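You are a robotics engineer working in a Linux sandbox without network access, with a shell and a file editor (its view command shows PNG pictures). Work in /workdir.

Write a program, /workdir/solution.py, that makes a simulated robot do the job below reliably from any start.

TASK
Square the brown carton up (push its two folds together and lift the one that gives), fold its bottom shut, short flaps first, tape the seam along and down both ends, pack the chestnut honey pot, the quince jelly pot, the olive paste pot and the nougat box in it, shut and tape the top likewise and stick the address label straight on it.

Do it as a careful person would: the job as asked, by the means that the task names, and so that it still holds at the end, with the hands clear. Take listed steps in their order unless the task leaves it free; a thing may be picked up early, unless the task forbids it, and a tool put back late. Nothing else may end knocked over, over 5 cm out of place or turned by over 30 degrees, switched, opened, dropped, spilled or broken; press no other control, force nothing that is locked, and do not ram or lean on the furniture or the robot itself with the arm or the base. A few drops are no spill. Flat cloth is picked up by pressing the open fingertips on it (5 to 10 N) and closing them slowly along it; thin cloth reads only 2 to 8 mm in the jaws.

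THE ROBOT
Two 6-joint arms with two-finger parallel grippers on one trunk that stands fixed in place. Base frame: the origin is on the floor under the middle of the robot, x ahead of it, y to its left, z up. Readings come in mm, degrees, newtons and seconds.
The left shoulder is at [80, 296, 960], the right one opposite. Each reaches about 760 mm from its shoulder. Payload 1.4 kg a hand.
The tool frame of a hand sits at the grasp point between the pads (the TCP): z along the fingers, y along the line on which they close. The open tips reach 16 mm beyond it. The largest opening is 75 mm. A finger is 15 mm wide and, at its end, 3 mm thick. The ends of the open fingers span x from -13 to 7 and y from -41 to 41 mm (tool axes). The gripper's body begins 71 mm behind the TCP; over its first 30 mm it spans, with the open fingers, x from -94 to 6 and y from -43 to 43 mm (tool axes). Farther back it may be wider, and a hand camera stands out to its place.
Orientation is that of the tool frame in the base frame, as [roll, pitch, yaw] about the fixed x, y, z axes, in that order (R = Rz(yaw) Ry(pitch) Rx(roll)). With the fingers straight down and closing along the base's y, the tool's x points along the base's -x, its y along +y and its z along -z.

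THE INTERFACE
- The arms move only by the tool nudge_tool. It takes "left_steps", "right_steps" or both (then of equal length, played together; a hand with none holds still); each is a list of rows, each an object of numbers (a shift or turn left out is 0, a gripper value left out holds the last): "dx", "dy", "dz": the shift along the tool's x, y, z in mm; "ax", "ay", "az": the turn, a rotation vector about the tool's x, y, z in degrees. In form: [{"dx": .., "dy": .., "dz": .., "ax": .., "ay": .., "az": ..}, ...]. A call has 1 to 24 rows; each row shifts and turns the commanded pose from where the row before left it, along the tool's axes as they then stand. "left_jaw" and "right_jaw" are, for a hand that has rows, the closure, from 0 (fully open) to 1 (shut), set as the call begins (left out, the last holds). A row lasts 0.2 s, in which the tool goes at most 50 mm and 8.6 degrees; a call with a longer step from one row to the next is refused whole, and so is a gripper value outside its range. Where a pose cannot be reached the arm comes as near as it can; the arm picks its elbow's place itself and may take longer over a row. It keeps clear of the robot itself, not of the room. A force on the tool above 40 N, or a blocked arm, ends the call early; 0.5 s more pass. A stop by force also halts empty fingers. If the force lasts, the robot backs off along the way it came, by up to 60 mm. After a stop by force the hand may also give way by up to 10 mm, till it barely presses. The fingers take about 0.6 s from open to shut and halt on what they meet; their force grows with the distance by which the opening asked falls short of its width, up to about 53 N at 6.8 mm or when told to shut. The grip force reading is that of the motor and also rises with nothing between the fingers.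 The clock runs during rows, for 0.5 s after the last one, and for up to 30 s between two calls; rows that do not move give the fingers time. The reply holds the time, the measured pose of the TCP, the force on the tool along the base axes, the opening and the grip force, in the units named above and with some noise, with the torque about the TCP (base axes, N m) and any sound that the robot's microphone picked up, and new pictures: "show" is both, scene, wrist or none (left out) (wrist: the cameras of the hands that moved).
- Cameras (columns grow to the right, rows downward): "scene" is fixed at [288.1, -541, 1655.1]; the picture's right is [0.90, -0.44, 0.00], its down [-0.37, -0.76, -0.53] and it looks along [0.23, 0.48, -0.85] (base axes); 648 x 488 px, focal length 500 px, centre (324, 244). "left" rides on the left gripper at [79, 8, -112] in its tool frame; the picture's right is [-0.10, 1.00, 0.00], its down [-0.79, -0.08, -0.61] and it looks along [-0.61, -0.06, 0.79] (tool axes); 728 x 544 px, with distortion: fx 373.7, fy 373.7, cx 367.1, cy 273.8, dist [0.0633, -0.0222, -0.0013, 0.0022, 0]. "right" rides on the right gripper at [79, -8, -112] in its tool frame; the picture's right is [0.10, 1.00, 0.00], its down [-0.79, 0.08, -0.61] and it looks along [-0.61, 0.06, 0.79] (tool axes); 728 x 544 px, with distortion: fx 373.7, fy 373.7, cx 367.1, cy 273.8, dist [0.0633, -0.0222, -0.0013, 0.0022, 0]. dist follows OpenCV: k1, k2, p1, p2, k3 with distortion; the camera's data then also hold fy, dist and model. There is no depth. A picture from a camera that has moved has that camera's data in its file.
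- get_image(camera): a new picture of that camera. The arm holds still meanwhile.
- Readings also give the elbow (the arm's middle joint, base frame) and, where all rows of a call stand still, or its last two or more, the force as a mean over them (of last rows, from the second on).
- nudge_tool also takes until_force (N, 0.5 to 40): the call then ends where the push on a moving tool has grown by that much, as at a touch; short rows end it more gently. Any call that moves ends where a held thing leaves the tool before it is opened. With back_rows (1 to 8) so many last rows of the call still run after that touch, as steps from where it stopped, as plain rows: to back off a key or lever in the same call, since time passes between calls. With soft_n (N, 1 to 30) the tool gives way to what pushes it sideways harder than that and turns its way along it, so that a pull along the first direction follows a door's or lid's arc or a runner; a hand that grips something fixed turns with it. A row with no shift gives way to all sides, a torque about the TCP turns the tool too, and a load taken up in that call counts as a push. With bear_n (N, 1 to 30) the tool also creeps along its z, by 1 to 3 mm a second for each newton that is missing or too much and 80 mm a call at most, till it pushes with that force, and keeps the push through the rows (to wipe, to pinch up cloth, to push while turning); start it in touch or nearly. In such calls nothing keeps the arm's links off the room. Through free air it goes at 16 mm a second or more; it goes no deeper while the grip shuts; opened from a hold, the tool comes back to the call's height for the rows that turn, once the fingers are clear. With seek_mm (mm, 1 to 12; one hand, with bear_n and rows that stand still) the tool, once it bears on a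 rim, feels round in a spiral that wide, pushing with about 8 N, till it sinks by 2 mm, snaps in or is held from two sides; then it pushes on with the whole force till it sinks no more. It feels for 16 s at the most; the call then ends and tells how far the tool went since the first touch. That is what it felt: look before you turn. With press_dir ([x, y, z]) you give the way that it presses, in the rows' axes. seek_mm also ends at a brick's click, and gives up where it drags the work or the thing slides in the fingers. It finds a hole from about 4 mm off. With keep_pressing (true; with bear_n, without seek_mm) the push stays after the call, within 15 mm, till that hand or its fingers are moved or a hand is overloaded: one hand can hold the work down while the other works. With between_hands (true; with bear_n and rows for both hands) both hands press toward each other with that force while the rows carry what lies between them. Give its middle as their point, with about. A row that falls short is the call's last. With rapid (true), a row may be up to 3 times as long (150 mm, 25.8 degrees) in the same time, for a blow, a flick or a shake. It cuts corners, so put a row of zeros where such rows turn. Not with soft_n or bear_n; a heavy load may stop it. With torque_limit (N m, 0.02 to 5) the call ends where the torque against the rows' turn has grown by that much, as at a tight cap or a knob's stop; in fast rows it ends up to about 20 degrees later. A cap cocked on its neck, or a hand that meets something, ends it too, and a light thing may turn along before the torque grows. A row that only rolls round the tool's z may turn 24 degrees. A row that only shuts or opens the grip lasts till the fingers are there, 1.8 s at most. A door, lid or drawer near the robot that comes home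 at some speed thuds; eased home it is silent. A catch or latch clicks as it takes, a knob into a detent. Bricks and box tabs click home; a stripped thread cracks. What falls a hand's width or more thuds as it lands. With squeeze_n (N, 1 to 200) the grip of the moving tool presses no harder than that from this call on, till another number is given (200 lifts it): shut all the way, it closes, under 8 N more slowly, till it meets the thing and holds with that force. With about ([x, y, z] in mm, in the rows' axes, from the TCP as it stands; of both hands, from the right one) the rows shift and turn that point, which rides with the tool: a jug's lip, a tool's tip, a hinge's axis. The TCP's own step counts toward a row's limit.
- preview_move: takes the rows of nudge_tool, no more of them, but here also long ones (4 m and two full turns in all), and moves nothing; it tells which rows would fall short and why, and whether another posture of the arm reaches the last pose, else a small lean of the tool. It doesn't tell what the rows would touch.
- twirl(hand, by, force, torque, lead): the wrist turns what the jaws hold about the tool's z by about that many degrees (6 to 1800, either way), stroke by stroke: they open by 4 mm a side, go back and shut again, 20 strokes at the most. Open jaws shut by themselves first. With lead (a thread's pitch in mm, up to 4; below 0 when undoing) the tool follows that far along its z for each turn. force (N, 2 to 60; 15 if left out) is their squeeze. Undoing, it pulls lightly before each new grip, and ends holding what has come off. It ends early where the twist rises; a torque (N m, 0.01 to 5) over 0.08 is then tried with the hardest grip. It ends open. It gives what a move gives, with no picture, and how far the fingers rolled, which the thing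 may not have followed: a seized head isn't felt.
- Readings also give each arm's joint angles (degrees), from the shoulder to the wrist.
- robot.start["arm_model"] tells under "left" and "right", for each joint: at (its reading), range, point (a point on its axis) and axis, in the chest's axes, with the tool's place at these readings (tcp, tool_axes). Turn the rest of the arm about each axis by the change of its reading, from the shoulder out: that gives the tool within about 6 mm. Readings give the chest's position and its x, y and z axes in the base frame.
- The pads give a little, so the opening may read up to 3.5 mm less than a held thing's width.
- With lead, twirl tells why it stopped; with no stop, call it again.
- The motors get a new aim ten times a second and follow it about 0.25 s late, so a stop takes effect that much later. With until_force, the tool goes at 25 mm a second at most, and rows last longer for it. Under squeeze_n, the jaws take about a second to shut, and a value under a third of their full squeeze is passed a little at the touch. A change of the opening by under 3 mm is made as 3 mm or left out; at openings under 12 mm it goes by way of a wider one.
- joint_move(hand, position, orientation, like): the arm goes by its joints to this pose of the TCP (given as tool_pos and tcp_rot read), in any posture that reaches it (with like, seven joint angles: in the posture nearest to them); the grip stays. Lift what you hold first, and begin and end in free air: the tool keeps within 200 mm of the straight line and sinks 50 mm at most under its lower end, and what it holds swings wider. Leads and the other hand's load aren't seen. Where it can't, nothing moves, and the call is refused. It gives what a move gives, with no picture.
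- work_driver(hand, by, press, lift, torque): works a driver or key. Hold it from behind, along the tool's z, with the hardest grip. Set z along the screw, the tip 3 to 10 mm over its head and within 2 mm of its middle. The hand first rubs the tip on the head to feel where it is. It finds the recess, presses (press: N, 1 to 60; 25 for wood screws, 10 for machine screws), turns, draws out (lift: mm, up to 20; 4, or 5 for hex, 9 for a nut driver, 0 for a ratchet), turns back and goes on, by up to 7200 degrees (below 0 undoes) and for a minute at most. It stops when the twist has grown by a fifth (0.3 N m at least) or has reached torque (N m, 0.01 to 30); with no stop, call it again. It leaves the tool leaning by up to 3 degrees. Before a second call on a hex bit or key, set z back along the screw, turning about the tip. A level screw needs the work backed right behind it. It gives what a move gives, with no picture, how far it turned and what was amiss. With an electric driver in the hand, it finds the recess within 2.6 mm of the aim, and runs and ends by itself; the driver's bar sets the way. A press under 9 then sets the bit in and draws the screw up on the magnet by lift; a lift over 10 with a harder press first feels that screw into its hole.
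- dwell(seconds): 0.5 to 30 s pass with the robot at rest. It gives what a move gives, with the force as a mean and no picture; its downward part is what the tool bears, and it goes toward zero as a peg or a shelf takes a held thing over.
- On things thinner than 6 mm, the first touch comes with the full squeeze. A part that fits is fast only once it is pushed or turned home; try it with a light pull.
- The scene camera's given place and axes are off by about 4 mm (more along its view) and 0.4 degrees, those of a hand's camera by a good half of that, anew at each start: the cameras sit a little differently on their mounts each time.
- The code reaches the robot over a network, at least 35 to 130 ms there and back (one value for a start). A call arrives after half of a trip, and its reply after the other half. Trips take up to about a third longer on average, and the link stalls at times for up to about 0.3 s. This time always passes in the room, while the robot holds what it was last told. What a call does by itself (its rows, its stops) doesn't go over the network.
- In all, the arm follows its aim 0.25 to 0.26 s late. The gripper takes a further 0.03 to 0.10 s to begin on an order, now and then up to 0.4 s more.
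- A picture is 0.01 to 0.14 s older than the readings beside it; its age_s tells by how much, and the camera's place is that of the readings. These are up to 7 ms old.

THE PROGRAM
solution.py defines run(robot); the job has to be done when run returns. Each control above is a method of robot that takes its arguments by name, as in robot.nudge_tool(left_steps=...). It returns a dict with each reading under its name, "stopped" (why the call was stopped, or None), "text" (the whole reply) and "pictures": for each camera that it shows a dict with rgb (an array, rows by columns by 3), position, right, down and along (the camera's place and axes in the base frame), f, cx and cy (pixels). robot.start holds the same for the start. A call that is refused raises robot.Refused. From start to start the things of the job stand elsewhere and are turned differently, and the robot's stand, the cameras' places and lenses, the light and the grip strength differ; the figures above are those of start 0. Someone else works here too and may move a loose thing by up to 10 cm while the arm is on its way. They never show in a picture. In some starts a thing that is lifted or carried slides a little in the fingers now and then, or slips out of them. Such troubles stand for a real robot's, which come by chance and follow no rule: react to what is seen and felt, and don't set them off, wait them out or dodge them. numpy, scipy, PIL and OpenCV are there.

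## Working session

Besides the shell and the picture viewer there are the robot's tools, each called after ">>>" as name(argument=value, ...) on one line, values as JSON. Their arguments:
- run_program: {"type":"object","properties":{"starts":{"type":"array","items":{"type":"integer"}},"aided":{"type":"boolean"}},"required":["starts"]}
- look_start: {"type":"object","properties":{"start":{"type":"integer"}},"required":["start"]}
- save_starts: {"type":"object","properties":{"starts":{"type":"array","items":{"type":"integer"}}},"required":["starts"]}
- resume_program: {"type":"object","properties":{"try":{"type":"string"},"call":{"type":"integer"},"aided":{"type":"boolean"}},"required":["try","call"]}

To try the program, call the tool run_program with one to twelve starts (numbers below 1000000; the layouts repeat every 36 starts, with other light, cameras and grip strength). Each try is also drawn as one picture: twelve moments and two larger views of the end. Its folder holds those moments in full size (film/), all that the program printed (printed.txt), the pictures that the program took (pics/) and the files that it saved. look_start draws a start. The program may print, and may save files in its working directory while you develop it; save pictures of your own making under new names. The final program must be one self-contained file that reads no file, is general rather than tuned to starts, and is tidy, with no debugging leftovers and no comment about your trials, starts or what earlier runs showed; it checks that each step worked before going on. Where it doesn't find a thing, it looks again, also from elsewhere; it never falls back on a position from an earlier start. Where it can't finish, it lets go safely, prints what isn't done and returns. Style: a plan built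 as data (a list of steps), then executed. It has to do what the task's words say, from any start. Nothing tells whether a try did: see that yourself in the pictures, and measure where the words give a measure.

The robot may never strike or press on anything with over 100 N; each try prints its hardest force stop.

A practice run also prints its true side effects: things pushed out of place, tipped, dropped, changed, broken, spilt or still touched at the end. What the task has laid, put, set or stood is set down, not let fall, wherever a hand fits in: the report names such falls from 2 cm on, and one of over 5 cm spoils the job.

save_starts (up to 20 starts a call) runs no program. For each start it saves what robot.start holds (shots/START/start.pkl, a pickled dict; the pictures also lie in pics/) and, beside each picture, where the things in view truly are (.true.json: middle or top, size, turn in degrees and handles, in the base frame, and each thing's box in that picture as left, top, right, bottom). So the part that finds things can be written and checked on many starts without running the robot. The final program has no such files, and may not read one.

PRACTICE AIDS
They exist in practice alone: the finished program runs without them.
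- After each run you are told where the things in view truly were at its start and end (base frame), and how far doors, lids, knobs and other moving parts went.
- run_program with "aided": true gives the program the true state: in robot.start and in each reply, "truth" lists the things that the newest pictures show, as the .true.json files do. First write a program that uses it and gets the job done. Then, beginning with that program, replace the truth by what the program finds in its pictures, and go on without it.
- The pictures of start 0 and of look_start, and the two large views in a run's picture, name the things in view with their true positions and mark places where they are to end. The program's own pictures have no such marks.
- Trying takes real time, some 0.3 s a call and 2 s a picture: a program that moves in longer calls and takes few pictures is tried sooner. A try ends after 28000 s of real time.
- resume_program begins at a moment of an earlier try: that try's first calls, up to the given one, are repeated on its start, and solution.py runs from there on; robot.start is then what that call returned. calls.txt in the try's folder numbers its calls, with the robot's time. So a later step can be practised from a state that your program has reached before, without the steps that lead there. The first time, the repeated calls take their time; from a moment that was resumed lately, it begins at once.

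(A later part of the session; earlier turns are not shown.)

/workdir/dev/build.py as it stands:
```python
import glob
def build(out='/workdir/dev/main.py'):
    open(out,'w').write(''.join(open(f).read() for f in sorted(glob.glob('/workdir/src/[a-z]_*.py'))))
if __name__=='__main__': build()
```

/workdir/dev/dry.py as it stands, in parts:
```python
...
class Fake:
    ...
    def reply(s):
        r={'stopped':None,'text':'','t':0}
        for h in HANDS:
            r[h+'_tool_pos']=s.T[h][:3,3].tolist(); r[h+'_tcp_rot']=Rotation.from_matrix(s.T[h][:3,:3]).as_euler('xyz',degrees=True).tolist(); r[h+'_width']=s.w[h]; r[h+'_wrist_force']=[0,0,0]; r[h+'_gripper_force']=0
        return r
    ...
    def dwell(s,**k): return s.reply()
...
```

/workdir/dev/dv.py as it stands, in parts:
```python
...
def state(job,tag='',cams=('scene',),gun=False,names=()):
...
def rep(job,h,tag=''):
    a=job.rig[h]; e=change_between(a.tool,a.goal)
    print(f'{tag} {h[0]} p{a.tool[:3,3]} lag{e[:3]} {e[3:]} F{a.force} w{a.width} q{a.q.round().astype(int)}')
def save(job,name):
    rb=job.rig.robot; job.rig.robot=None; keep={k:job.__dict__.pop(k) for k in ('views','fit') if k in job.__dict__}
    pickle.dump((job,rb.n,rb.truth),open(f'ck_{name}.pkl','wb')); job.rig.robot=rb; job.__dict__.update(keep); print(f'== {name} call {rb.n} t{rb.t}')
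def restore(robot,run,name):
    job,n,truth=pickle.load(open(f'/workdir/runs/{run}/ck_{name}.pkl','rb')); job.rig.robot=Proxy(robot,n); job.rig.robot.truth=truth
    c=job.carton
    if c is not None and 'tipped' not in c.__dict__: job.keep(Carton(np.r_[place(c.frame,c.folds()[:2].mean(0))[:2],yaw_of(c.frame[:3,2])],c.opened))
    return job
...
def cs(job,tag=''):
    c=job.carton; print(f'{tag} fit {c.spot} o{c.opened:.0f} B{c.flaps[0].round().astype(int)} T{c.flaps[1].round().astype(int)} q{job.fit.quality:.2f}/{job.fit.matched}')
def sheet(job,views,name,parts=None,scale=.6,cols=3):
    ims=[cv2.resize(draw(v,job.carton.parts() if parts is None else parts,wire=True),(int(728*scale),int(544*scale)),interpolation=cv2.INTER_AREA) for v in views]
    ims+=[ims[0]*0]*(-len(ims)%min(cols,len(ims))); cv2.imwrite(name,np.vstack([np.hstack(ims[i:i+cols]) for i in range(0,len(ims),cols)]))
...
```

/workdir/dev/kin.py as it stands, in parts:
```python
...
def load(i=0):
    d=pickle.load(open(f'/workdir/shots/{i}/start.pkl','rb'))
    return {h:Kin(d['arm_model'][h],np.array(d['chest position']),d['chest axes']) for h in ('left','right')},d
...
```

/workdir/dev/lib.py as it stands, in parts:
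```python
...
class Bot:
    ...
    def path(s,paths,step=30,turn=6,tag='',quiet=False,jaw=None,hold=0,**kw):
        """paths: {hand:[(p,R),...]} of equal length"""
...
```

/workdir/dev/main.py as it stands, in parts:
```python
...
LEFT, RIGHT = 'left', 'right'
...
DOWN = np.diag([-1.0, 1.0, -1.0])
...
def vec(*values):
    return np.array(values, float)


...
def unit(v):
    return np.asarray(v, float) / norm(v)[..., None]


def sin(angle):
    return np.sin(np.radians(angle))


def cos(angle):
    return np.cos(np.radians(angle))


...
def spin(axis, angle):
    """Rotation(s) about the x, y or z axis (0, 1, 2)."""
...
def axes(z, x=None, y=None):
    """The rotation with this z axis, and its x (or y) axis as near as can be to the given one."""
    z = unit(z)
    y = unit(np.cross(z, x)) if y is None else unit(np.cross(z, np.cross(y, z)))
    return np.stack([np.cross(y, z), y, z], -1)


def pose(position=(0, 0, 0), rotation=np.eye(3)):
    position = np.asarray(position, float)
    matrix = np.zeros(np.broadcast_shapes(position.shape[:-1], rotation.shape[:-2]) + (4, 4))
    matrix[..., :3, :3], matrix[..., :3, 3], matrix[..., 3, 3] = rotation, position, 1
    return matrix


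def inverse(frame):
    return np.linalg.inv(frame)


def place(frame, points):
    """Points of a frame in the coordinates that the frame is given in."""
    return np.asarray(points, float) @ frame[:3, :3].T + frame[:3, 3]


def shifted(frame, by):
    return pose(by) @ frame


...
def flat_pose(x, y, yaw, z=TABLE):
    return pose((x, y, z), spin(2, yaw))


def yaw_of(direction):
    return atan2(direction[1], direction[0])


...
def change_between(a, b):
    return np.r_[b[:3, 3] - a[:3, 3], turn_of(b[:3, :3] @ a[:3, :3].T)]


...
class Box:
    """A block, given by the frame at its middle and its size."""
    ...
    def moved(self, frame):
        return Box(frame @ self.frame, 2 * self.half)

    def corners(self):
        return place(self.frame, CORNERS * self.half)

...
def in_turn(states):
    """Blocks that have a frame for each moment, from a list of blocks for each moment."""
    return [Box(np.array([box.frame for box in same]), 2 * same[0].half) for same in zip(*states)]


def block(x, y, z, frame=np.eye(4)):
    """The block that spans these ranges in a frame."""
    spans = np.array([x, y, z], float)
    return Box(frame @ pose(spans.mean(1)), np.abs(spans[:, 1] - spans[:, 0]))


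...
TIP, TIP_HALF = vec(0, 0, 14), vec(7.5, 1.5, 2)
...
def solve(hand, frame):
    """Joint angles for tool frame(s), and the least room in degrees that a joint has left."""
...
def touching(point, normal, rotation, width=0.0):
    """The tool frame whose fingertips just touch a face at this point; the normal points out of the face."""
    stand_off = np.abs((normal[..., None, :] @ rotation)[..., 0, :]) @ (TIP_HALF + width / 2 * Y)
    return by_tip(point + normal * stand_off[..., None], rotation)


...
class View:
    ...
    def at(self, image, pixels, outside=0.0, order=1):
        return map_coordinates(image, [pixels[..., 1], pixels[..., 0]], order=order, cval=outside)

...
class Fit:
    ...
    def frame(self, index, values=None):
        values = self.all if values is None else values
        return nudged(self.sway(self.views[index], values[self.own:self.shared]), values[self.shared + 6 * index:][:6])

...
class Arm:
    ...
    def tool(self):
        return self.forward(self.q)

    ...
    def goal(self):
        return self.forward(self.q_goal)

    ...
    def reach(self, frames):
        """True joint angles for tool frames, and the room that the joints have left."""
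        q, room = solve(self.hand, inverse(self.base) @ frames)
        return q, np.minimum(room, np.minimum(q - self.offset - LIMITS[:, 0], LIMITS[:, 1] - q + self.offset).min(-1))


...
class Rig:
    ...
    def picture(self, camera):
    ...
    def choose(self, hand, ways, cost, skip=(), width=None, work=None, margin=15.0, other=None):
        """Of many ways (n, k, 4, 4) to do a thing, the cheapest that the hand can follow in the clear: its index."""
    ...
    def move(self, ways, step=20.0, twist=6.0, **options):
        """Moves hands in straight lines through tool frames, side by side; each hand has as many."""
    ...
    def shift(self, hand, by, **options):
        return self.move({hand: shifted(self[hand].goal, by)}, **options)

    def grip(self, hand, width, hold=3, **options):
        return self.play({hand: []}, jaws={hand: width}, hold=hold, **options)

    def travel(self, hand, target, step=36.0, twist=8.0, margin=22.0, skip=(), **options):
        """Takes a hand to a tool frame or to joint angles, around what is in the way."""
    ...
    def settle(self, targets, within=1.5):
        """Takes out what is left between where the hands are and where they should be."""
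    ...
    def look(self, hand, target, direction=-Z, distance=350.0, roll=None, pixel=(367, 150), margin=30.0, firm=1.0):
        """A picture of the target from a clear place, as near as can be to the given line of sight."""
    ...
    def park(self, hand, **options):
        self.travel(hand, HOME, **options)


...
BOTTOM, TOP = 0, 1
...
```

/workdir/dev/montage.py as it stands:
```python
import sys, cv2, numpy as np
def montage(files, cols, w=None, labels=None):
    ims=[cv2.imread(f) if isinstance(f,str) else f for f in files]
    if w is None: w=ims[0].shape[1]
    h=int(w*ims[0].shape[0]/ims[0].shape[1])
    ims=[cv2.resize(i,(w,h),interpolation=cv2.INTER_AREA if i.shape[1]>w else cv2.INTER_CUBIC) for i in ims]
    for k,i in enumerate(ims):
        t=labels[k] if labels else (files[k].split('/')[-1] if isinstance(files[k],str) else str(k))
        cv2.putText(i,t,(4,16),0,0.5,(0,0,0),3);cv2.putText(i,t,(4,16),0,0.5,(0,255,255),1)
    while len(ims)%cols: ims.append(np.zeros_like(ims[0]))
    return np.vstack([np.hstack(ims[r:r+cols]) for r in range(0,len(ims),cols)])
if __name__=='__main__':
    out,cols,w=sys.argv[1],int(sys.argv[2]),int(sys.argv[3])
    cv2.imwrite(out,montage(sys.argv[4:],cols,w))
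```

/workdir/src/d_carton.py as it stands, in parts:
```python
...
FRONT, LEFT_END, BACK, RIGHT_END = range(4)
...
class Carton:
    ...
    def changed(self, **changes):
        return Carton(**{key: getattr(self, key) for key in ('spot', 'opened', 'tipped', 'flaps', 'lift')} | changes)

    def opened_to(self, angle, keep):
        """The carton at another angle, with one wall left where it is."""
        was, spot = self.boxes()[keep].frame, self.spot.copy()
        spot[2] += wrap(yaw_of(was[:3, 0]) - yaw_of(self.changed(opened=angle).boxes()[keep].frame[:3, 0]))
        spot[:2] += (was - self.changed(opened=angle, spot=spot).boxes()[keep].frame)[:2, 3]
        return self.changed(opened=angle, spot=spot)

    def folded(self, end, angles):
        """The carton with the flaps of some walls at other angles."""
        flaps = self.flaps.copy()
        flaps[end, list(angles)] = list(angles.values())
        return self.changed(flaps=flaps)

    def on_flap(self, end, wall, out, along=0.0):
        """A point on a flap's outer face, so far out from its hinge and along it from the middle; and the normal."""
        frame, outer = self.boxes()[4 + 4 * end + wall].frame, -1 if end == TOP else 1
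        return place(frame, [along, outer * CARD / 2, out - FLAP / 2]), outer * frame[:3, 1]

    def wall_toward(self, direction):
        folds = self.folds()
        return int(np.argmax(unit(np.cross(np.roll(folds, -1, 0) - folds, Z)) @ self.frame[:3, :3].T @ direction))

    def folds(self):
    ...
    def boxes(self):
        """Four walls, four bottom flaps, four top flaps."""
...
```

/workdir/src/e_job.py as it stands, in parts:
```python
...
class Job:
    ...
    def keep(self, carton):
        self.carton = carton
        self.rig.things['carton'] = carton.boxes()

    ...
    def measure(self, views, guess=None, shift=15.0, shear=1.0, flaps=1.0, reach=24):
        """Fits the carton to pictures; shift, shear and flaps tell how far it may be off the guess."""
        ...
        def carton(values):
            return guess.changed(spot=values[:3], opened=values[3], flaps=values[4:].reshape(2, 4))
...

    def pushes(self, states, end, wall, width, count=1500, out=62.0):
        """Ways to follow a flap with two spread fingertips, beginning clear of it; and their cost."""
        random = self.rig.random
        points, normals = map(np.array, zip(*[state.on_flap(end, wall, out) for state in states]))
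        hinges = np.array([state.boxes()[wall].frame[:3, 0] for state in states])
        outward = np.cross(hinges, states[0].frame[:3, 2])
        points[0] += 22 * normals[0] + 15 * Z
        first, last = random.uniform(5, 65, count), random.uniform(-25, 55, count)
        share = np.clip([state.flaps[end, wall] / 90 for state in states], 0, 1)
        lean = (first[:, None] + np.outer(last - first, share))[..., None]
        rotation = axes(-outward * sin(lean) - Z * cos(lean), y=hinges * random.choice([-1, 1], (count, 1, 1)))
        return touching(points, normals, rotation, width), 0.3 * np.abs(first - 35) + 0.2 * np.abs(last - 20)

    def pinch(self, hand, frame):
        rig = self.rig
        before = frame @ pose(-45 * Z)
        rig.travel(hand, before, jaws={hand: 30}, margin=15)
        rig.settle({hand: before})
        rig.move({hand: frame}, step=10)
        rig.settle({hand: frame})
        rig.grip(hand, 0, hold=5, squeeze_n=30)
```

View /workdir/v/m.png

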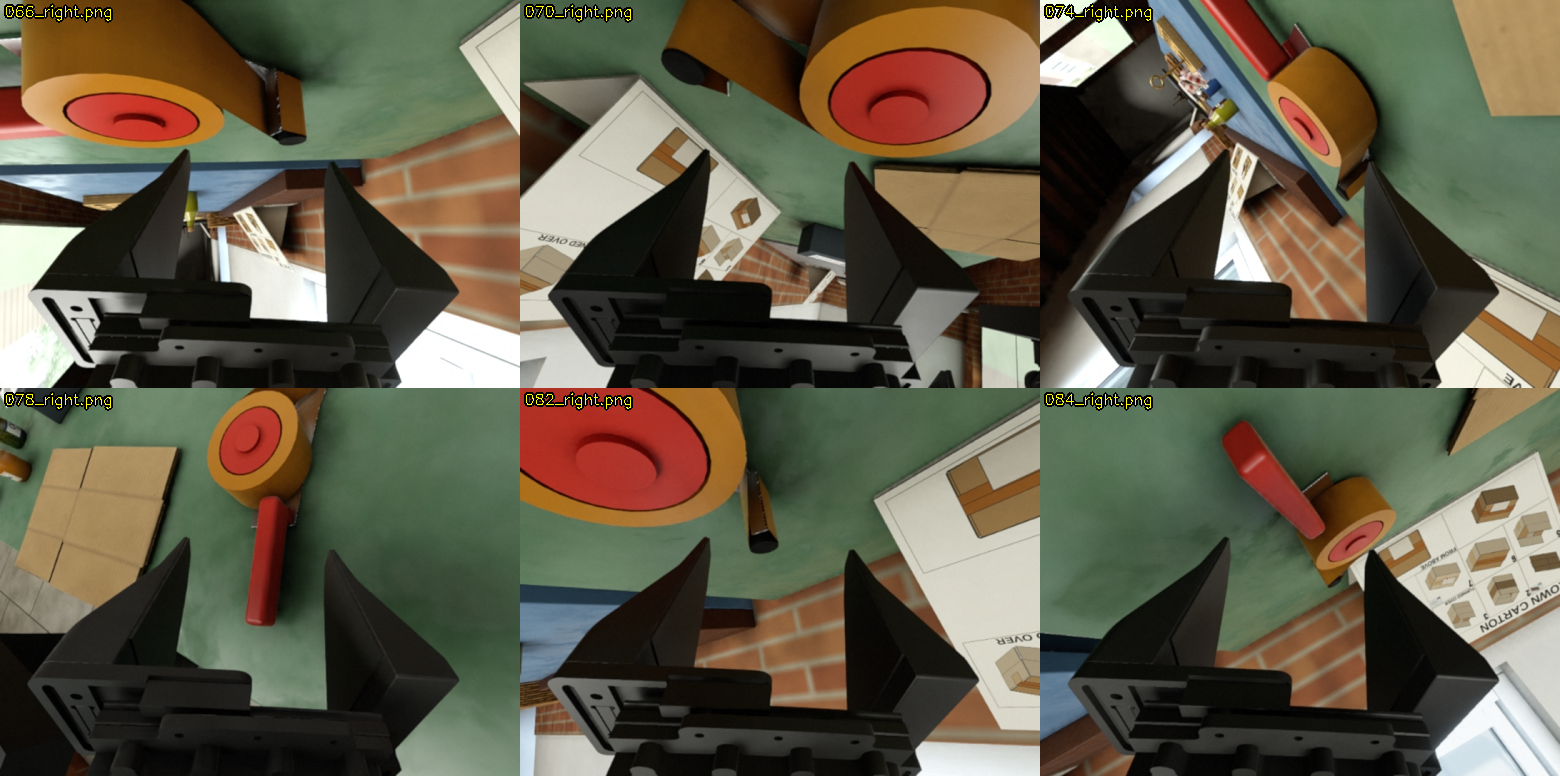

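```bash
cd /workdir; cat > src/d_things.py <<'EOF'


# ---------------------------------------------------------------- the tape gun

# Own axes: from the roller's middle, x from the handle to the roller, z up as it lies on the table.
ROLLER, GUN_HEIGHT = 12.0, 29.0
HANDLE = block((-294, -166), (22, 42), (-16, 16))


def drum(x, y, radius, levels, count=20):
    angles = np.arange(count) * 360 / count
    return np.array([(x + radius * cos(a), y + radius * sin(a), z) for a in angles for z in levels])


def gun_shape(frame):
    return {'tape': [place(frame, drum(-104.5, 59, 54, (-24, 24)))],
            'red': [place(frame, drum(-104.5, 59, 37, (24, 25))), HANDLE.moved(frame).corners()]}


def gun_boxes(frame):
    roll = [Box(frame @ flat_pose(-104.5, 59, yaw, 0), (104, 60, 58)) for yaw in (0, 60, 120)]
    return roll + [HANDLE.moved(frame), block((-100, 12), (-12, 28), (-29, 25), frame),
                   block((-177, -100), (5, 45), (-29, -25), frame)]


def gun_balls(frame):
    balls = ([(x, y, z, 28) for x, y, z in drum(-104.5, 59, 28, [0], 6)] + [(x, 32, 0, 17) for x in range(-280, -160, 28)]
             + [(x, y, z, 14) for x, y in ((0, 0), (-22, 14), (-50, 12)) for z in (-14, 14)])
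    return np.c_[place(frame, np.array(balls)[:, :3]), np.array(balls)[:, 3]]


def gun_grasp(lean, along=-197.0):
    """The tool frame on the handle, in the gun's axes."""
    return pose((along, 32, 3), spin(1, -lean) @ DOWN)


def gun_at(point, way, lean):
    """The gun with its roller at a point, set to roll along a level way, its handle leaning ahead from upright."""
    return pose(point, axes(np.cross(Z, way), -Z) @ spin(2, lean))
EOF
python dev/build.py; cat > /tmp/s.py <<'EOF'
import sys; sys.path.insert(0,'/workdir/dev')
from dv import *
g=gun_at(vec(0,0,0),Y,30.); print(place(g,[-100,0,0]),place(g,[0,-10,0]))
L=227
seq=[(-12,-45,-10),(-12,0,0),(10,12,10),(110,12,30),(L,12,55),(L+12,-50,55),(L+12,-50,25)]
xs=np.arange(320,560,20); ys=np.arange(-340,41,20)
for tau in (30,45,55):
  for m in range(90,361,15):
    way=spin(2,m)@X; out=[]
    for top in (905,825):
        C=np.stack([*np.meshgrid(xs,ys,indexing='ij'),np.full((len(xs),len(ys)),top)],-1)
        F=np.stack([gun_at(C+way*(s-L/2)+Z*h,way,float(l))@gun_grasp(tau) for s,h,l in seq],2)
        q,room=solve(RIGHT,F); r=room.min(-1); k=np.unravel_index(r.argmax(),r.shape)
        sel=(ys>=-160); r2=r[:,sel]; k2=np.unravel_index(r2.argmax(),r2.shape)
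        out.append(f'n{(r>8).sum():3d} best{r.max():4.0f} at {xs[k[0]]},{ys[k[1]]} | y>-160 {r2.max():4.0f} at {xs[k2[0]]},{ys[sel][k2[1]]}')
    if r.max()>3: print(tau,m,'   '.join(out))
EOF
python /tmp/s.py
```

```text
[ 0.  50.  86.6] [ 0.   8.7 -5. ]
```

```bash
cd /workdir; cat > /tmp/s.py <<'EOF'
import sys; sys.path.insert(0,'/workdir/dev')
from dv import *
L=227
seq=[(-12,-45,-10),(-12,0,0),(10,12,10),(110,12,30),(L,12,55),(L+12,-50,55),(L+12,-50,25)]
xs=np.arange(300,560,20); ys=np.arange(-400,101,20)
for tau in (0,25,45,57):
  for m in range(0,360,30):
    way=spin(2,m)@X; out=[]
    top=905
    C=np.stack([*np.meshgrid(xs,ys,indexing='ij'),np.full((len(xs),len(ys)),top)],-1)
    F=np.stack([gun_at(C+way*(s-L/2)+Z*h,way,float(l))@gun_grasp(tau) for s,h,l in seq],2)
    q,room=solve(RIGHT,F); r=room.min(-1); k=np.unravel_index(r.argmax(),r.shape)
    if r.max()>-25: print(tau,m,xs[k[0]],ys[k[1]],room[k].round(),q[k][room[k].argmin()].round())
EOF
python /tmp/s.py
```

```text
25 120 300 -360 [ 14.  16.  23.  21. -19.   1.  -9.] [117. -20. 144. 107. 157. -94.]
25 150 360 -260 [  7.  13.  23.  20. -11.   1.   4.] [ 134.  -51.  151.   98.  165. -129.]
25 180 360 -60 [  5.   9.   7.   2.  -6.  -8. -13.] [ 32. -52. 158.  15.  48. 131.]
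45 120 300 -340 [  7.   9.  16.  -7. -20.  -4. -17.] [ 108.   -7.  126.  108.  144. -102.]
45 150 380 -260 [-17.  -2.  16.  11. -17.  -8. -15.] [-25.  57.  22. 105.  44.  97.]
45 180 300 -120 [-10.  -1.  14.  14. -22.  -5. -17.] [ 162.  -30.  140.  110.  148. -110.]
57 120 300 -340 [ -0.   2.  11. -23. -23.  -9. -19.] [ 104.   -2.  117.  111.  136. -103.]
```

```bash
cd /workdir; cat > /tmp/s.py <<'EOF'
import sys; sys.path.insert(0,'/workdir/dev')
from dv import *
L=227
seq=[(-12,-45,-20),(-12,0,0),(10,12,0),(110,12,10),(L,12,55),(L+12,-50,55),(L+12,-50,25)]
xs=np.arange(300,560,20); ys=np.arange(-300,101,20)
for tau in (0,20):
  for m in range(45,200,15):
    way=spin(2,m)@X; rr=[]
    for top in (905,825):
        C=np.stack([*np.meshgrid(xs,ys,indexing='ij'),np.full((len(xs),len(ys)),top)],-1)
        F=np.stack([gun_at(C+way*(s-L/2)+Z*h,way,float(l))@gun_grasp(tau)@pose(rotation=spin(2,180.)) for s,h,l in seq],2)
        q,room=solve(RIGHT,F); rr.append(room.min(-1))
    r=np.minimum(*rr); k=np.unravel_index(r.argmax(),r.shape)
    if r.max()>0: print(tau,m,xs[k[0]],ys[k[1]],r.max().round(),'n',(rr[0]>10).sum(),(rr[1]>10).sum(), 'at(420,-100)',rr[0][6,10].round(),rr[1][6,10].round())
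    if m in(105,) and tau==20: print(ys//10); print(np.c_[xs,r.round().astype(int)])
import pickle,json,glob
for s in range(0,36,4):
    T={t['name']:t for t in json.load(open(glob.glob(f'/workdir/shots/{s}/pics/*scene.true.json')[0]))} if 0 else None
EOF
python /tmp/s.py; cat dev/layouts.py | head -20
```

```text
0 60 520 -300 10.0 n 15 1 at(420,-100) -90.0 -85.0
0 75 540 -300 16.0 n 70 26 at(420,-100) -1.0 -7.0
0 90 540 -280 23.0 n 137 79 at(420,-100) 16.0 5.0
0 105 540 -140 25.0 n 214 108 at(420,-100) 28.0 12.0
0 120 540 60 34.0 n 254 141 at(420,-100) 29.0 13.0
0 135 540 100 36.0 n 203 95 at(420,-100) 22.0 -1.0
0 150 300 100 18.0 n 126 32 at(420,-100) 10.0 -19.0
0 165 300 100 4.0 n 49 0 at(420,-100) -5.0 -76.0
20 75 500 -300 16.0 n 14 23 at(420,-100) -295.0 -255.0
20 90 540 -300 27.0 n 65 78 at(420,-100) -96.0 -54.0
20 105 540 -280 36.0 n 130 142 at(420,-100) 15.0 15.0
[-30 -28 -26 -24 -22 -20 -18 -16 -14 -12 -10  -8  -6  -4  -2   0   2   4   6   8  10]
[[ 300    9    9    9    9    9    9    9    9    5   -1  -14  -41  -71 -103 -136 -170 -206 -242 -280 -319 -359]
 [ 320   10   10   10   10   10   10   10   10   10    9    8  -21  -51  -83 -116 -150 -185 -222 -260 -298 -339]
 [ 340   12   11   11   11   11   11   10   10   10   10   10   -3  -33  -65  -97 -131 -167 -203 -241 -280 -320]
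 [ 360   14   14   13   13   12   12   12   12   11   11   11   11  -18  -50  -82 -116 -151 -187 -225 -264 -303]
 [ 380   17   16   15   15   14   14   13   13   13   12   12   12   -8  -39  -71 -105 -139 -175 -212 -251 -290]
 [ 400   20   19   18   17   16   16   15   15   14   14   14   13   -1  -32  -64  -97 -131 -167 -204 -242 -281]
 [ 420   23   21   20   19   19   18   17   17   16   16   15   15    1  -29  -60  -93 -127 -162 -198 -236 -275]
 [ 440   25   24   23   22   21   20   19   19   18   17   17   16    1  -28  -59  -92 -125 -160 -196 -234 -272]
 [ 460   28   27   25   24   23   22   21   20   20   19   19   18   -1  -31  -61  -93 -127 -161 -197 -234 -273]
 [ 480   31   29   28   26   25   24   23   22   22   21   20   20   -6  -35  -66  -97 -130 -165 -200 -237 -275]
 [ 500   33   31   30   29   27   26   25   24   23   23   22   15  -13  -42  -72 -103 -136 -170 -206 -242 -280]
 [ 520   34   34   32   31   30   28   27   26   25   24   24    7  -21  -50  -80 -111 -144 -178 -213 -249 -287]
 [ 540   35   36   34   33   32   30   29   28   27   26   23   -3  -31  -60  -90 -121 -153 -187 -222 -258 -296]]
20 120 540 -140 38.0 n 201 222 at(420,-100) 22.0 22.0
20 135 500 -20 39.0 n 200 215 at(420,-100) 30.0 30.0
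20 150 420 80 39.0 n 111 115 at(420,-100) 23.0 18.0
20 165 300 100 34.0 n 42 44 at(420,-100) -101.0 -54.0
from dv import *
import json,glob
def layout(s):
    T={}
    for f in glob.glob(f'/workdir/shots/{s}/pics/*.true.json'):
        for t in json.load(open(f))['things']: T[t['name']]=t
    return T
def carton_spot(T):
    if 'brown carton' in T: c=T['brown carton']; return vec(c['centre'][0],c['centre'][1],c['yaw']+90)
    for n,off in (('brown carton back wall',160),('brown carton right wall',190),('brown carton left wall',-30)):
        if n in T:
            w=T[n]; top=-np.array(w['axis']); yaw=yaw_of(top); return np.r_[np.array(w['centre'][:2])+off*vec(-sin(yaw),cos(yaw)),yaw]
if __name__=='__main__':
    ims=[];S=0.26
    for s in range(36):
        T=layout(s); im=np.full((int(720*S),int(1250*S),3),255,np.uint8)
        px=lambda p:np.stack([(480-np.asarray(p)[...,1])*S,(840-np.asarray(p)[...,0])*S],-1).astype(np.int32)
        def poly(c,col): cv2.fillConvexPoly(im,cv2.convexHull(px(c)),col)
        for x in (200,400,600): cv2.line(im,tuple(px([x,480]).tolist()),tuple(px([x,-800]).tolist()),(220,220,220))
        for y in (300,0,-300): cv2.line(im,tuple(px([0,y]).tolist()),tuple(px([900,y]).tolist()),(220,220,220))
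```

```bash
cd /workdir; python - <<'EOF'
import re
s=open('src/d_things.py').read()
s=s.replace('''def gun_grasp(lean, along=-197.0):
    """The tool frame on the handle, in the gun's axes."""
    return pose((along, 32, 3), spin(1, -lean) @ DOWN)
''','''def gun_grasp(lean, roll=180.0, along=-190.0):
    """The tool frame on the handle, in the gun's axes."""
    return pose((along, 32, 0), spin(1, -lean) @ DOWN @ spin(2, roll))
''')
open('src/d_things.py','w').write(s)
EOF
python dev/build.py
cat >> dev/dv.py <<'EOF'
def gun_truth(job):
    t=[t for n,t in job.rig.robot.truth.items() if 'gun' in n][0]; return flat_pose(*t['centre'][:2],t['yaw'],749)@pose((141,-50.5,0))
def tq(job,h): return np.array(job.rig.reply.get(h+'_ft_torque',[0,0,0]))*10
def others(job,skip=('carton','pot','nougat','feeder','leaflet')):
    for n,t in job.rig.robot.fresh.items():
        if not any(k in n for k in skip): print('   ',{k:v for k,v in t.items() if k not in('box',)})
EOF
cat > solution.py <<'EOF'
import sys; sys.path.insert(0,'/workdir/dev')
from dv import *
def run(robot):
    job=restore(robot,'045_start5','short1'); rig=job.rig; h=RIGHT
    job.keep(job.carton.folded(BOTTOM,{job.carton.wall_toward(-Y):68}))
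    G=flat_pose(481,-507,15,749)@pose((141,-50.5,0)); rig.things['gun']=gun_boxes(G)
    def grasp(T):
        B=T@pose(-50*Z); rig.travel(h,B,jaws={h:55},margin=15); rig.settle({h:B}); rig.move({h:T},step=10); rig.settle({h:T}); rig.grip(h,0,hold=6,squeeze_n=200); rep(job,h,'shut')
    T=G@gun_grasp(0,0); grasp(T); M=pose(T[:3,3])@pose(rotation=spin(2,32.))@pose(-T[:3,3])
    rig.move({h:M@T},twist=4); rep(job,h,'turned'); G=rig[h].tool@inverse(T)@G; G=flat_pose(*G[:2,3],yaw_of(G[:3,0]),749); rig.things['gun']=gun_boxes(G)
    rig.grip(h,55); rig.shift(h,Z*60); state(job,gun=True); print(G[:3,3],yaw_of(G[:3,0]),place(G,[-141,50.5,0]))
    g=gun_grasp(15); grasp(G@g); save(job,'gun'); del rig.things['gun']
    rig.shift(h,Z*60,step=10); rep(job,h,'up'); print(tq(job,h)); state(job,gun=True); others(job)
    rig[h].load=gun_balls(inverse(g)); way=spin(2,120.)@X; P=vec(480,-390,732)
    rig.travel(h,gun_at(P+Z*30,way,10.)@g,step=25,twist=6); rig.settle({h:gun_at(P+Z*30,way,10.)@g}); rep(job,h,'upright'); print(tq(job,h)); state(job,gun=True); others(job); rig.picture(h); save(job,'upright')
    rig.shift(h,-Z*24,step=6)
    for k in range(4): rig.shift(h,-Z*4); rep(job,h,'down')
    for k in range(6): rig.shift(h,way*20,step=5); rep(job,h,'roll'); print(tq(job,h))
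    state(job,gun=True); others(job); rig.picture(h); save(job,'rolled')
EOF
python dev/dry.py 2>&1 | tail -20 | cut -c1-300
```

```text
[ 591.4 -420.4  749. ] 47.00005142242998 [ 458.3 -489.1  749. ]
== gun call 279 t0
[0 0 0]
[0 0 0]
== upright call 285 t0
[0 0 0]
[0 0 0]
[0 0 0]
[0 0 0]
[0 0 0]
[0 0 0]
== rolled call 298 t0
DRY OK 0.2
```

>>> resume_program(try="045_start5", call=268, aided=true)

```text
start 5: the program ran to its end; ended at 509 s after 40 calls; force stops 1, the hardest at 44 N; side effects: pk gun is still touched; picture: runs/046_start5/film.png
truly, at the start (base frame, mm): brown carton middle [368.0, -72.0, 722.0], turned -85.0 degrees; chestnut honey pot middle [424.0, 147.0, 753.0], turned -100.0 degrees; brown carton inside top [324.0, -76.0, 803.0], turned -85.0 degrees; quince jelly pot middle [435.0, 317.0, 753.0], turned -91.0 degrees; olive paste pot middle [496.0, 233.0, 753.0], turned 62.0 degrees; nougat box middle [328.0, 273.0, 755.0], turned -130.0 degrees; address label middle [591.0, 113.0, 795.0], turned -116.0 degrees; brown carton left bottom flap middle [279.0, -49.0, 728.0], turned to 0.0 degrees (shut 90.0, open 0.0); brown carton front bottom flap middle [277.0, -79.0, 722.0], turned to 0.0 degrees (shut 90.0, open 0.0); brown carton left wall middle [366.0, -42.0, 728.0], turned to 2.0 degrees (shut 90.0, open 0.0); brown carton left top flap middle [453.0, -35.0, 728.0], turned to 0.0 degrees (shut 90.0, open 0.0); brown carton back bottom flap middle [290.0, -239.0, 731.0], turned to 0.0 degrees (shut 90.0, open 0.0); brown carton front top flap middle [459.0, -65.0, 722.0], turned to 0.0 degrees (shut 90.0, open 0.0); brown carton back wall middle [381.0, -232.0, 731.0], turned to 178.0 degrees (shut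 90.0, open 0.0); brown carton right bottom flap middle [296.0, -269.0, 725.0], turned to -0.0 degrees (shut 90.0, open 0.0); brown carton right wall middle [383.0, -262.0, 725.0], turned to 2.0 degrees (shut 90.0, open 0.0)
truly, at the end (base frame, mm): brown carton middle [516.0, -60.0, 851.0], turned 81.0 degrees; chestnut honey pot middle [423.0, 150.0, 753.0], turned -101.0 degrees; brown carton inside top [436.0, -47.0, 896.0], turned 81.0 degrees; quince jelly pot middle [435.0, 317.0, 753.0], turned -91.0 degrees; olive paste pot middle [496.0, 233.0, 753.0], turned 62.0 degrees; nougat box middle [328.0, 273.0, 755.0], turned -130.0 degrees; address label middle [601.0, 128.0, 795.0], turned -119.0 degrees; red tape gun middle [451.0, -316.0, 883.0], turned -40.0 degrees; brown carton left wall middle [418.0, -154.0, 851.0], turned to 87.6 degrees (shut 90.0, open 0.0); brown carton left bottom flap middle [426.0, -117.0, 914.0], turned to 67.8 degrees (shut 90.0, open 0.0); brown carton left top flap middle [420.0, -148.0, 764.0], turned to 8.7 degrees (shut 90.0, open 0.0); brown carton front bottom flap middle [517.0, -60.0, 943.0], turned to -1.4 degrees (shut 90.0, open 0.0); brown carton back bottom flap middle [356.0, -27.0, 943.0], turned to -0.1 degrees (shut 90.0, open 0.0); brown carton back wall middle [356.0, -27.0, 851.0], turned to 92.4 degrees (shut 90.0, open 0.0); brown carton front top flap middle [516.0, -59.0, 760.0], turned to 0.8 degrees (shut 90.0, open 0.0); brown carton back top flap middle [354.0, -27.0, 760.0], turned to -3.4 degrees (shut 90.0, open 0.0)
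truly, parts that move: brown carton left bottom flap turns from 90 (shut) to 0 (open) degrees: 0 at the start, 0 to 115.7 on the way, 67.8 at the end; brown carton front bottom flap turns from 90 (shut) to 0 (open) degrees: 0 at the start, -1.9 to 1.3 on the way, -1.4 at the end; brown carton left wall turns from 90 (shut) to 0 (open) degrees: 2 at the start, 2 to 87.9 on the way, 87.6 at the end; brown carton left top flap turns from 90 (shut) to 0 (open) degrees: 0 at the start, 0 to 8.7 on the way, 8.7 at the end; brown carton back bottom flap turns from 90 (shut) to 0 (open) degrees: 0 at the start, -0.1 to 0 on the way, -0.1 at the end; brown carton front top flap turns from 90 (shut) to 0 (open) degrees: 0 at the start, 0 to 0.8 on the way, 0.8 at the end; brown carton back wall turns from 90 (shut) to 0 (open) degrees: 178 at the start, 92.1 to 178 on the way, 92.4 at the end; brown carton right bottom flap turns from 90 (shut) to 0 (open) degrees: -0 at the start, -0 to 3.9 on the way, 3.9 at the end
.0, -487.0, 797.0], 'size': [307.0, 125.0, 58.0], 'yaw': 46.0, 'tilt': 3, 'foot_top_z': [760.0, 833.0], 'handles': [[416.0, -567.0, 801.0]]}
upright r p[ 480.  -389.9  952.1] lag[10.3 -4.5 17.3] [-3.1 -5.  -0.6] F[ 1.6 -1.2 -4.1] w21.8 q[-29   5 136 -24  37 -32]
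[1.1 1.1 0.4]
 #294 | bB-0 fB-1 lB68 rB4 C[516, -60, 851] y81 t90 lw88 red tape g[500.0, -413.0, 902.0] y-45.0 t93 fT1 lT9
    {'name': 'address label', 'centre': [601.0, 128.0, 795.0], 'size': [76.0, 114.0, 0.0], 'yaw': -119.0, 'tilt': 0, 'foot_top_z': [794.0, 796.0]}
    {'name': 'red tape gun', 'centre': [500.0, -413.0, 902.0], 'size': [307.0, 125.0, 58.0], 'yaw': -45.0, 'tilt': 93, 'foot_top_z': [739.0, 1065.0], 'handles': [[480.0, -387.0, 991.0]]}
== upright call 295 t495.4
down r p[ 481.7 -391.3  930.2] lag[ 8.7 -3.2 11.1] [-2.5 -3.6 -0.5] F[ 0.  -0.5  0.6] w21.8 q[-29  10 139 -33  37 -32]
down r p[ 483.9 -392.1  929.6] lag[ 6.4 -2.3  7.7] [-2.  -2.5 -0.5] F[-1.5 -0.5  1.9] w21.8 q[-29  10 139 -35  37 -32]
down r p[ 486.1 -392.2  928.9] lag[ 4.2 -2.2  4.4] [-1.4 -1.5 -0.9] F[-0.7 -0.2  3.2] w21.8 q[-29  11 139 -37  37 -32]
down r p[ 486.8 -392.3  928.6] lag[ 3.5 -2.1  0.8] [-1.2 -0.7 -1.1] F[-0.9  0.8  3. ] w21.8 q[-29  12 140 -39  36 -32]
roll r p[ 478.8 -377.2  929. ] lag[1.5 0.  0.4] [ 0.2  0.2 -1.4] F[ 2.4 -1.7 -0.2] w21.8 q[-27   9 143 -41  38 -32]
[0.2 0.3 0.6]
roll r p[ 467.6 -359.5  929.2] lag[ 2.7 -0.3  0.1] [ 0.5  0.2 -1.3] F[ 1.9 -2.8 -0.4] w21.8 q[-25   6 148 -43  41 -31]
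[-0.5  0.3  0.3]
roll r p[ 457.6 -342.3  928.8] lag[ 2.7 -0.2  0.5] [ 0.8  0.3 -1.3] F[ 3.9 -1.1 -0.7] w21.8 q[-22   3 152 -45  43 -30]
[ 0.  -0.6  0.3]
roll r p[ 447.9 -325.5  929.1] lag[2.5 0.3 0.3] [ 0.2  0.3 -1.5] F[ 3.1 -2.6  0. ] w21.8 q[-19   0 155 -47  45 -28]
[-0.3 -0.3  0.4]
roll r p[ 437.3 -307.7  928.9] lag[ 3.  -0.1  0.4] [ 0.4  0.4 -1.4] F[ 2.9 -1.  -0.1] w21.8 q[-16  -3 159 -48  48 -27]
[-0.5  0.8  0.5]
roll r p[ 426.2 -290.   929.3] lag[ 4.1 -0.5  0. ] [ 0.3  0.1 -1.4] F[ 2.3 -1.2 -0.1] w21.8 q[-12  -7 162 -48  52 -26]
[-0.3  0.   0.5]
 #307 | bB-0 fB-1 lB68 C[516, -60, 851] y81 t90 lw88 red tape g[451.0, -316.0, 883.0] y-40.0 t95 bT-3 fT1 lT9
    {'name': 'address label', 'centre': [601.0, 128.0, 795.0], 'size': [76.0, 114.0, 0.0], 'yaw': -119.0, 'tilt': 0, 'foot_top_z': [794.0, 796.0]}
    {'name': 'red tape gun', 'centre': [451.0, -316.0, 883.0], 'size': [307.0, 125.0, 58.0], 'yaw': -40.0, 'tilt': 95, 'foot_top_z': [716.0, 1049.0], 'handles': [[423.0, -284.0, 968.0]]}
== rolled call 308 t509.0
```

```bash
cd /workdir; head -12 runs/046_start5/printed.txt | cut -c1-260; ls runs/046_start5/pics | grep png; python dev/montage.py v/m.png 2 640 $(ls runs/046_start5/pics/*.png | tail -4)
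```

```text
  STOP#275 stopped in row 1 (right hand): the force on the tool passed its limit at 44 N (the readings are from after the
shut r p[ 435.  -534.1  755.8] lag[0. 0. 0.] [0. 0. 0.] F[ 2.7 -1.9  7.5] w22.1 q[-29  57  73  52  90 -43]
turned r p[ 440.  -533.9  754.6] lag[-1.6 -3.6 -5.6] [-0.9  0.7  1.1] F[ 5.2  1.1 17.7] w21.8 q[-27  52  82  46  89 -73]
 #279 | bB-0 lB68 rB4 C[516, -60, 851] y81 t90 lw88 red tape g[471.0, -481.0, 749.0] y46.0 t0 lT9
[ 595.3 -419.8  749. ] 45.878999224545446 [ 460.8 -485.9  749. ]
shut r p[ 440.1 -533.   747.3] lag[ 2.5 -3.1  3.9] [-0.7 -0.5 -1.5] F[ 1.6 -3.3 -0.6] w21.8 q[-43  52  90  39  76  90]
== gun call 287 t483.7
up r p[ 437.  -539.   799.1] lag[ 5.6  2.9 12.2] [ 1.3 -2.1 -1.4] F[ 0.6 -1.  -6.5] w21.8 q[-43  45  88  48  78  91]
[-2.7  0.9  0.3]
 #289 | bB-0 lB68 rB4 C[516, -60, 851] y81 t90 lw88 red tape g[468.0, -487.0, 797.0] y46.0 t3 lT9
    {'name': 'address label', 'centre': [601.0, 128.0, 795.0], 'size': [76.0, 114.0, 0.0], 'yaw': -119.0, 'tilt': 0, 'foot_top_z': [794.0, 796.0]}
    {'name': 'red tape gun', 'centre': [468.0, -487.0, 797.0], 'size': [307.0, 125.0, 58.0], 'yaw': 46.0, 'tilt': 3, 'foot_top_z': [760.0, 833.0], 'handles': [[416.0, -567.0, 801.0]]}
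324_scene.png
335_scene.png
345_scene.png
350_scene.png
351_right.png
363_scene.png
364_right.png
```

View /workdir/v/m.png

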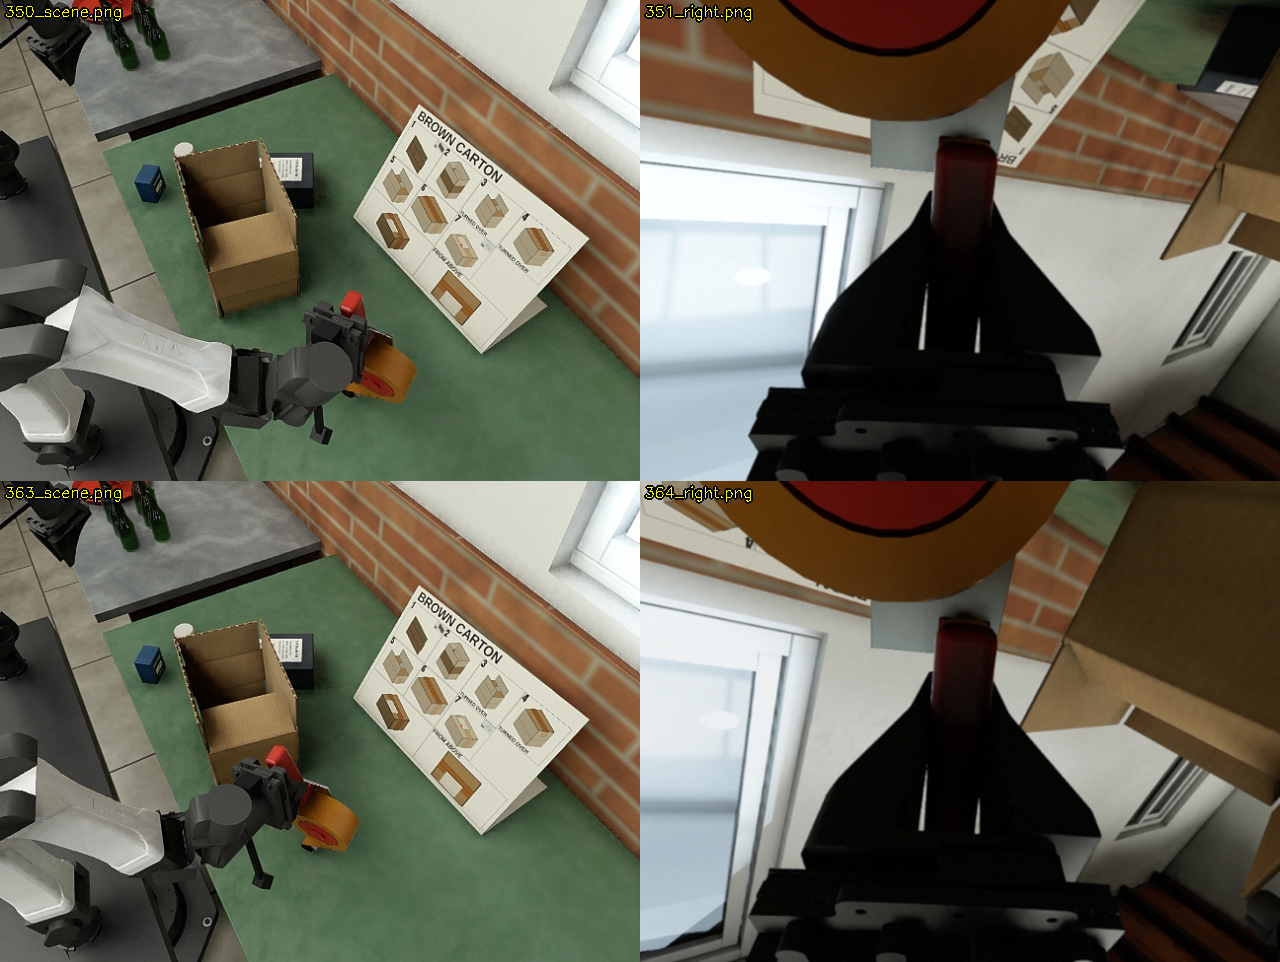

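```bash
cd /workdir; python - <<'EOF'
s=open('src/e_job.py').read()
a=s.index("\n    def pushes("); b=s.index("    def pinch(self, hand, frame)")
s=s[:a]+'''    def folding(self, end, goals):
        """The carton at moments on the way to some flap angles; the first moment comes twice."""
        start = self.carton.flaps[end]
        return [self.carton.folded(end, {wall: start[wall] + share * (goal - start[wall]) for wall, goal in goals.items()})
                for share in np.r_[0, np.linspace(0, 1, 8)]]

    def pushes(self, states, end, wall, outs, sideways, toward, width=0.0, count=4000):
        """Ways for a fingertip to follow a flap, beginning clear of it; and their cost.

        The tip slips from outs[0] to outs[1] from the hinge, at a place in the range sideways, counted from
        the flap's middle toward a direction. Of open fingers, the outer one pushes and both end level.
        """
        random, outward = self.rig.random, states[0].outward(wall)
        side = np.cross(Z, outward) * np.sign(np.cross(Z, outward) @ toward)
        share = np.r_[0, np.linspace(0, 1, len(states) - 1)]
        points, normals = map(np.array, zip(*[state.on_flap(end, wall, out) for state, out
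                                              in zip(states, outs[0] + share * (outs[1] - outs[0]))]))
        points[0] += 14 * normals[0] + 30 * Z
        points = points + random.uniform(*sideways, (count, 1, 1)) * side
        first = random.uniform(0, 55, count)
        last = np.zeros(count) if width else random.uniform(-25, 55, count)
        lean = (first[:, None] + np.outer(last - first, share))[..., None]
        slant = random.uniform(-55, 55, (count, 1, 1))
        pointing = -(outward * sin(lean) + Z * cos(lean)) * cos(slant) + side * sin(slant)
        if width:
            flip = random.choice([-1, 1], (count, 1, 1))
            rotation = axes(pointing, y=outward * flip)
            points = points - rotation[..., 1] * flip * (width / 2 + TIP_HALF[1])
        else:
            rotation = axes(pointing, random.normal(0, 1, (count, 1, 3)) * (1, 1, 0))
        return touching(points, normals, rotation), 0.2 * np.abs(first - 25) + 0.1 * np.abs(slant.ravel())

    def push_flaps(self, states, ways):
        """Picks a way for each hand, {hand: (ways, cost, width)}, and lets the hands follow them together."""
        rig, picked, other = self.rig, {}, None
        work = in_turn([state.boxes() for state in states])
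        for hand, (many, cost, width) in ways.items():
            skip = ('carton', 'other') if len(ways) > len(picked) + 1 else ('carton',)
            picked[hand] = many[rig.choose(hand, many, cost, skip, width, work, other=other)]
            other = rig[hand].reach(picked[hand])[0]
            print(hand, rig.chosen, picked[hand][1, :3, 2] * 100, picked[hand][-1, :3, 2] * 100)
        for hand, way in picked.items():
            rig.travel(hand, way[0], jaws={hand: ways[hand][2]}, margin=15)
        rig.settle({hand: way[0] for hand, way in picked.items()})
        rig.move({hand: way[1:] for hand, way in picked.items()}, step=7, twist=4)
        rig.settle({hand: way[-1] for hand, way in picked.items()})
        self.keep(states[-1])
        return picked

'''+s[b:]
open('src/e_job.py','w').write(s)
s=open('src/d_carton.py').read()
s=s.replace('''    def wall_toward(self, direction):
        folds = self.folds()
        return int(np.argmax(unit(np.cross(np.roll(folds, -1, 0) - folds, Z)) @ self.frame[:3, :3].T @ direction))
''','''    def outward(self, wall):
        folds = self.folds()
        return self.frame[:3, :3] @ unit(np.cross(folds[(wall + 1) % 4] - folds[wall], Z))

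    def wall_toward(self, direction):
        return max(range(4), key=lambda wall: self.outward(wall) @ direction)
''')
open('src/d_carton.py','w').write(s)
EOF
python dev/build.py
cat > solution.py <<'EOF'
import sys; sys.path.insert(0,'/workdir/dev')
from dv import *
def run(robot):
    job=restore(robot,'039_start5','lifted'); rig=job.rig; h=RIGHT
    G=flat_pose(481,-507,15,749)@pose((141,-50.5,0)); rig.things['gun']=gun_boxes(G)
    c=job.carton; g=inverse(shifted(c.frame,60*Z))@rig[h].goal; wall=LEFT_END
    end=c.changed(spot=(0,0,-148),tipped=90,opened=74); end=end.changed(spot=end.spot+np.r_[vec(420,-120)-end.frame[:2,3],0])
    flap=lambda s:s.boxes()[4+wall].frame
    g=inverse(shifted(flap(c),60*Z))@rig[h].goal; E=flap(end)@g; print(rig[h].reach(E),E[:3,2])
    rig[h].load=c.balls(shifted(rig[h].goal,-60*Z)); del rig.things['carton']
    rig.travel(h,shifted(E,40*Z),step=22,twist=6,margin=15); state(job,'air'); rig.move({h:E},step=6); rig[h].load=np.zeros((0,4)); job.keep(end); state(job,'set'); save(job,'set')
    for a in (10,20,30,40,48):
        s=end.folded(BOTTOM,{wall:a}); rig.move({h:flap(s)@g},step=6,twist=3); print(a,rig[h].force,tq(job,h),change_between(rig[h].tool,rig[h].goal),end=''); state(job)
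    rig.robot.dwell(seconds=4); rig.move({h:flap(end.folded(BOTTOM,{wall:27}))@g},step=6,twist=3)
    rig.grip(h,30,hold=4); rig.move({h:rig[h].goal@pose(-50*Z)}); job.keep(end.folded(BOTTOM,{wall:27}).opened_to(90,wall)); rig.park(h)
    vs=[rig.look(RIGHT,job.carton.frame[:3,3],unit(X*.3+Y*.5-Z),420)]+state(job,'up'); job.measure(vs,shear=5,flaps=4,reach=36); cs(job); save(job,'locked'); sheet(job,vs,'a.png')
EOF
python dev/dry.py 2>&1 | tail -20 | cut -c1-300
```

```text
(array([ 10. , -10.1, 137.9,  -7.3,  84.8,  -3.1]), np.float64(37.1383984162519)) [ 0.8  0.2 -0.5]
== set call 180 t0
10 [0 0 0] [0 0 0] [ 0. -0.  0. -0. -0.  0.]20 [0 0 0] [0 0 0] [ 0. -0.  0. -0. -0.  0.]30 [0 0 0] [0 0 0] [ 0. -0.  0. -0. -0.  0.]40 [0 0 0] [0 0 0] [ 0. -0.  0. -0. -0.  0.]48 [0 0 0] [0 0 0] [ 0. -0.  0. -0. -0.  0.] fit [ 448.  -107.5 -164. ] o90 B[ 0 27  0  1] T[ 0  0 -1  1] q1.00/100
== locked call 198 t0
DRY OK 0.3
```

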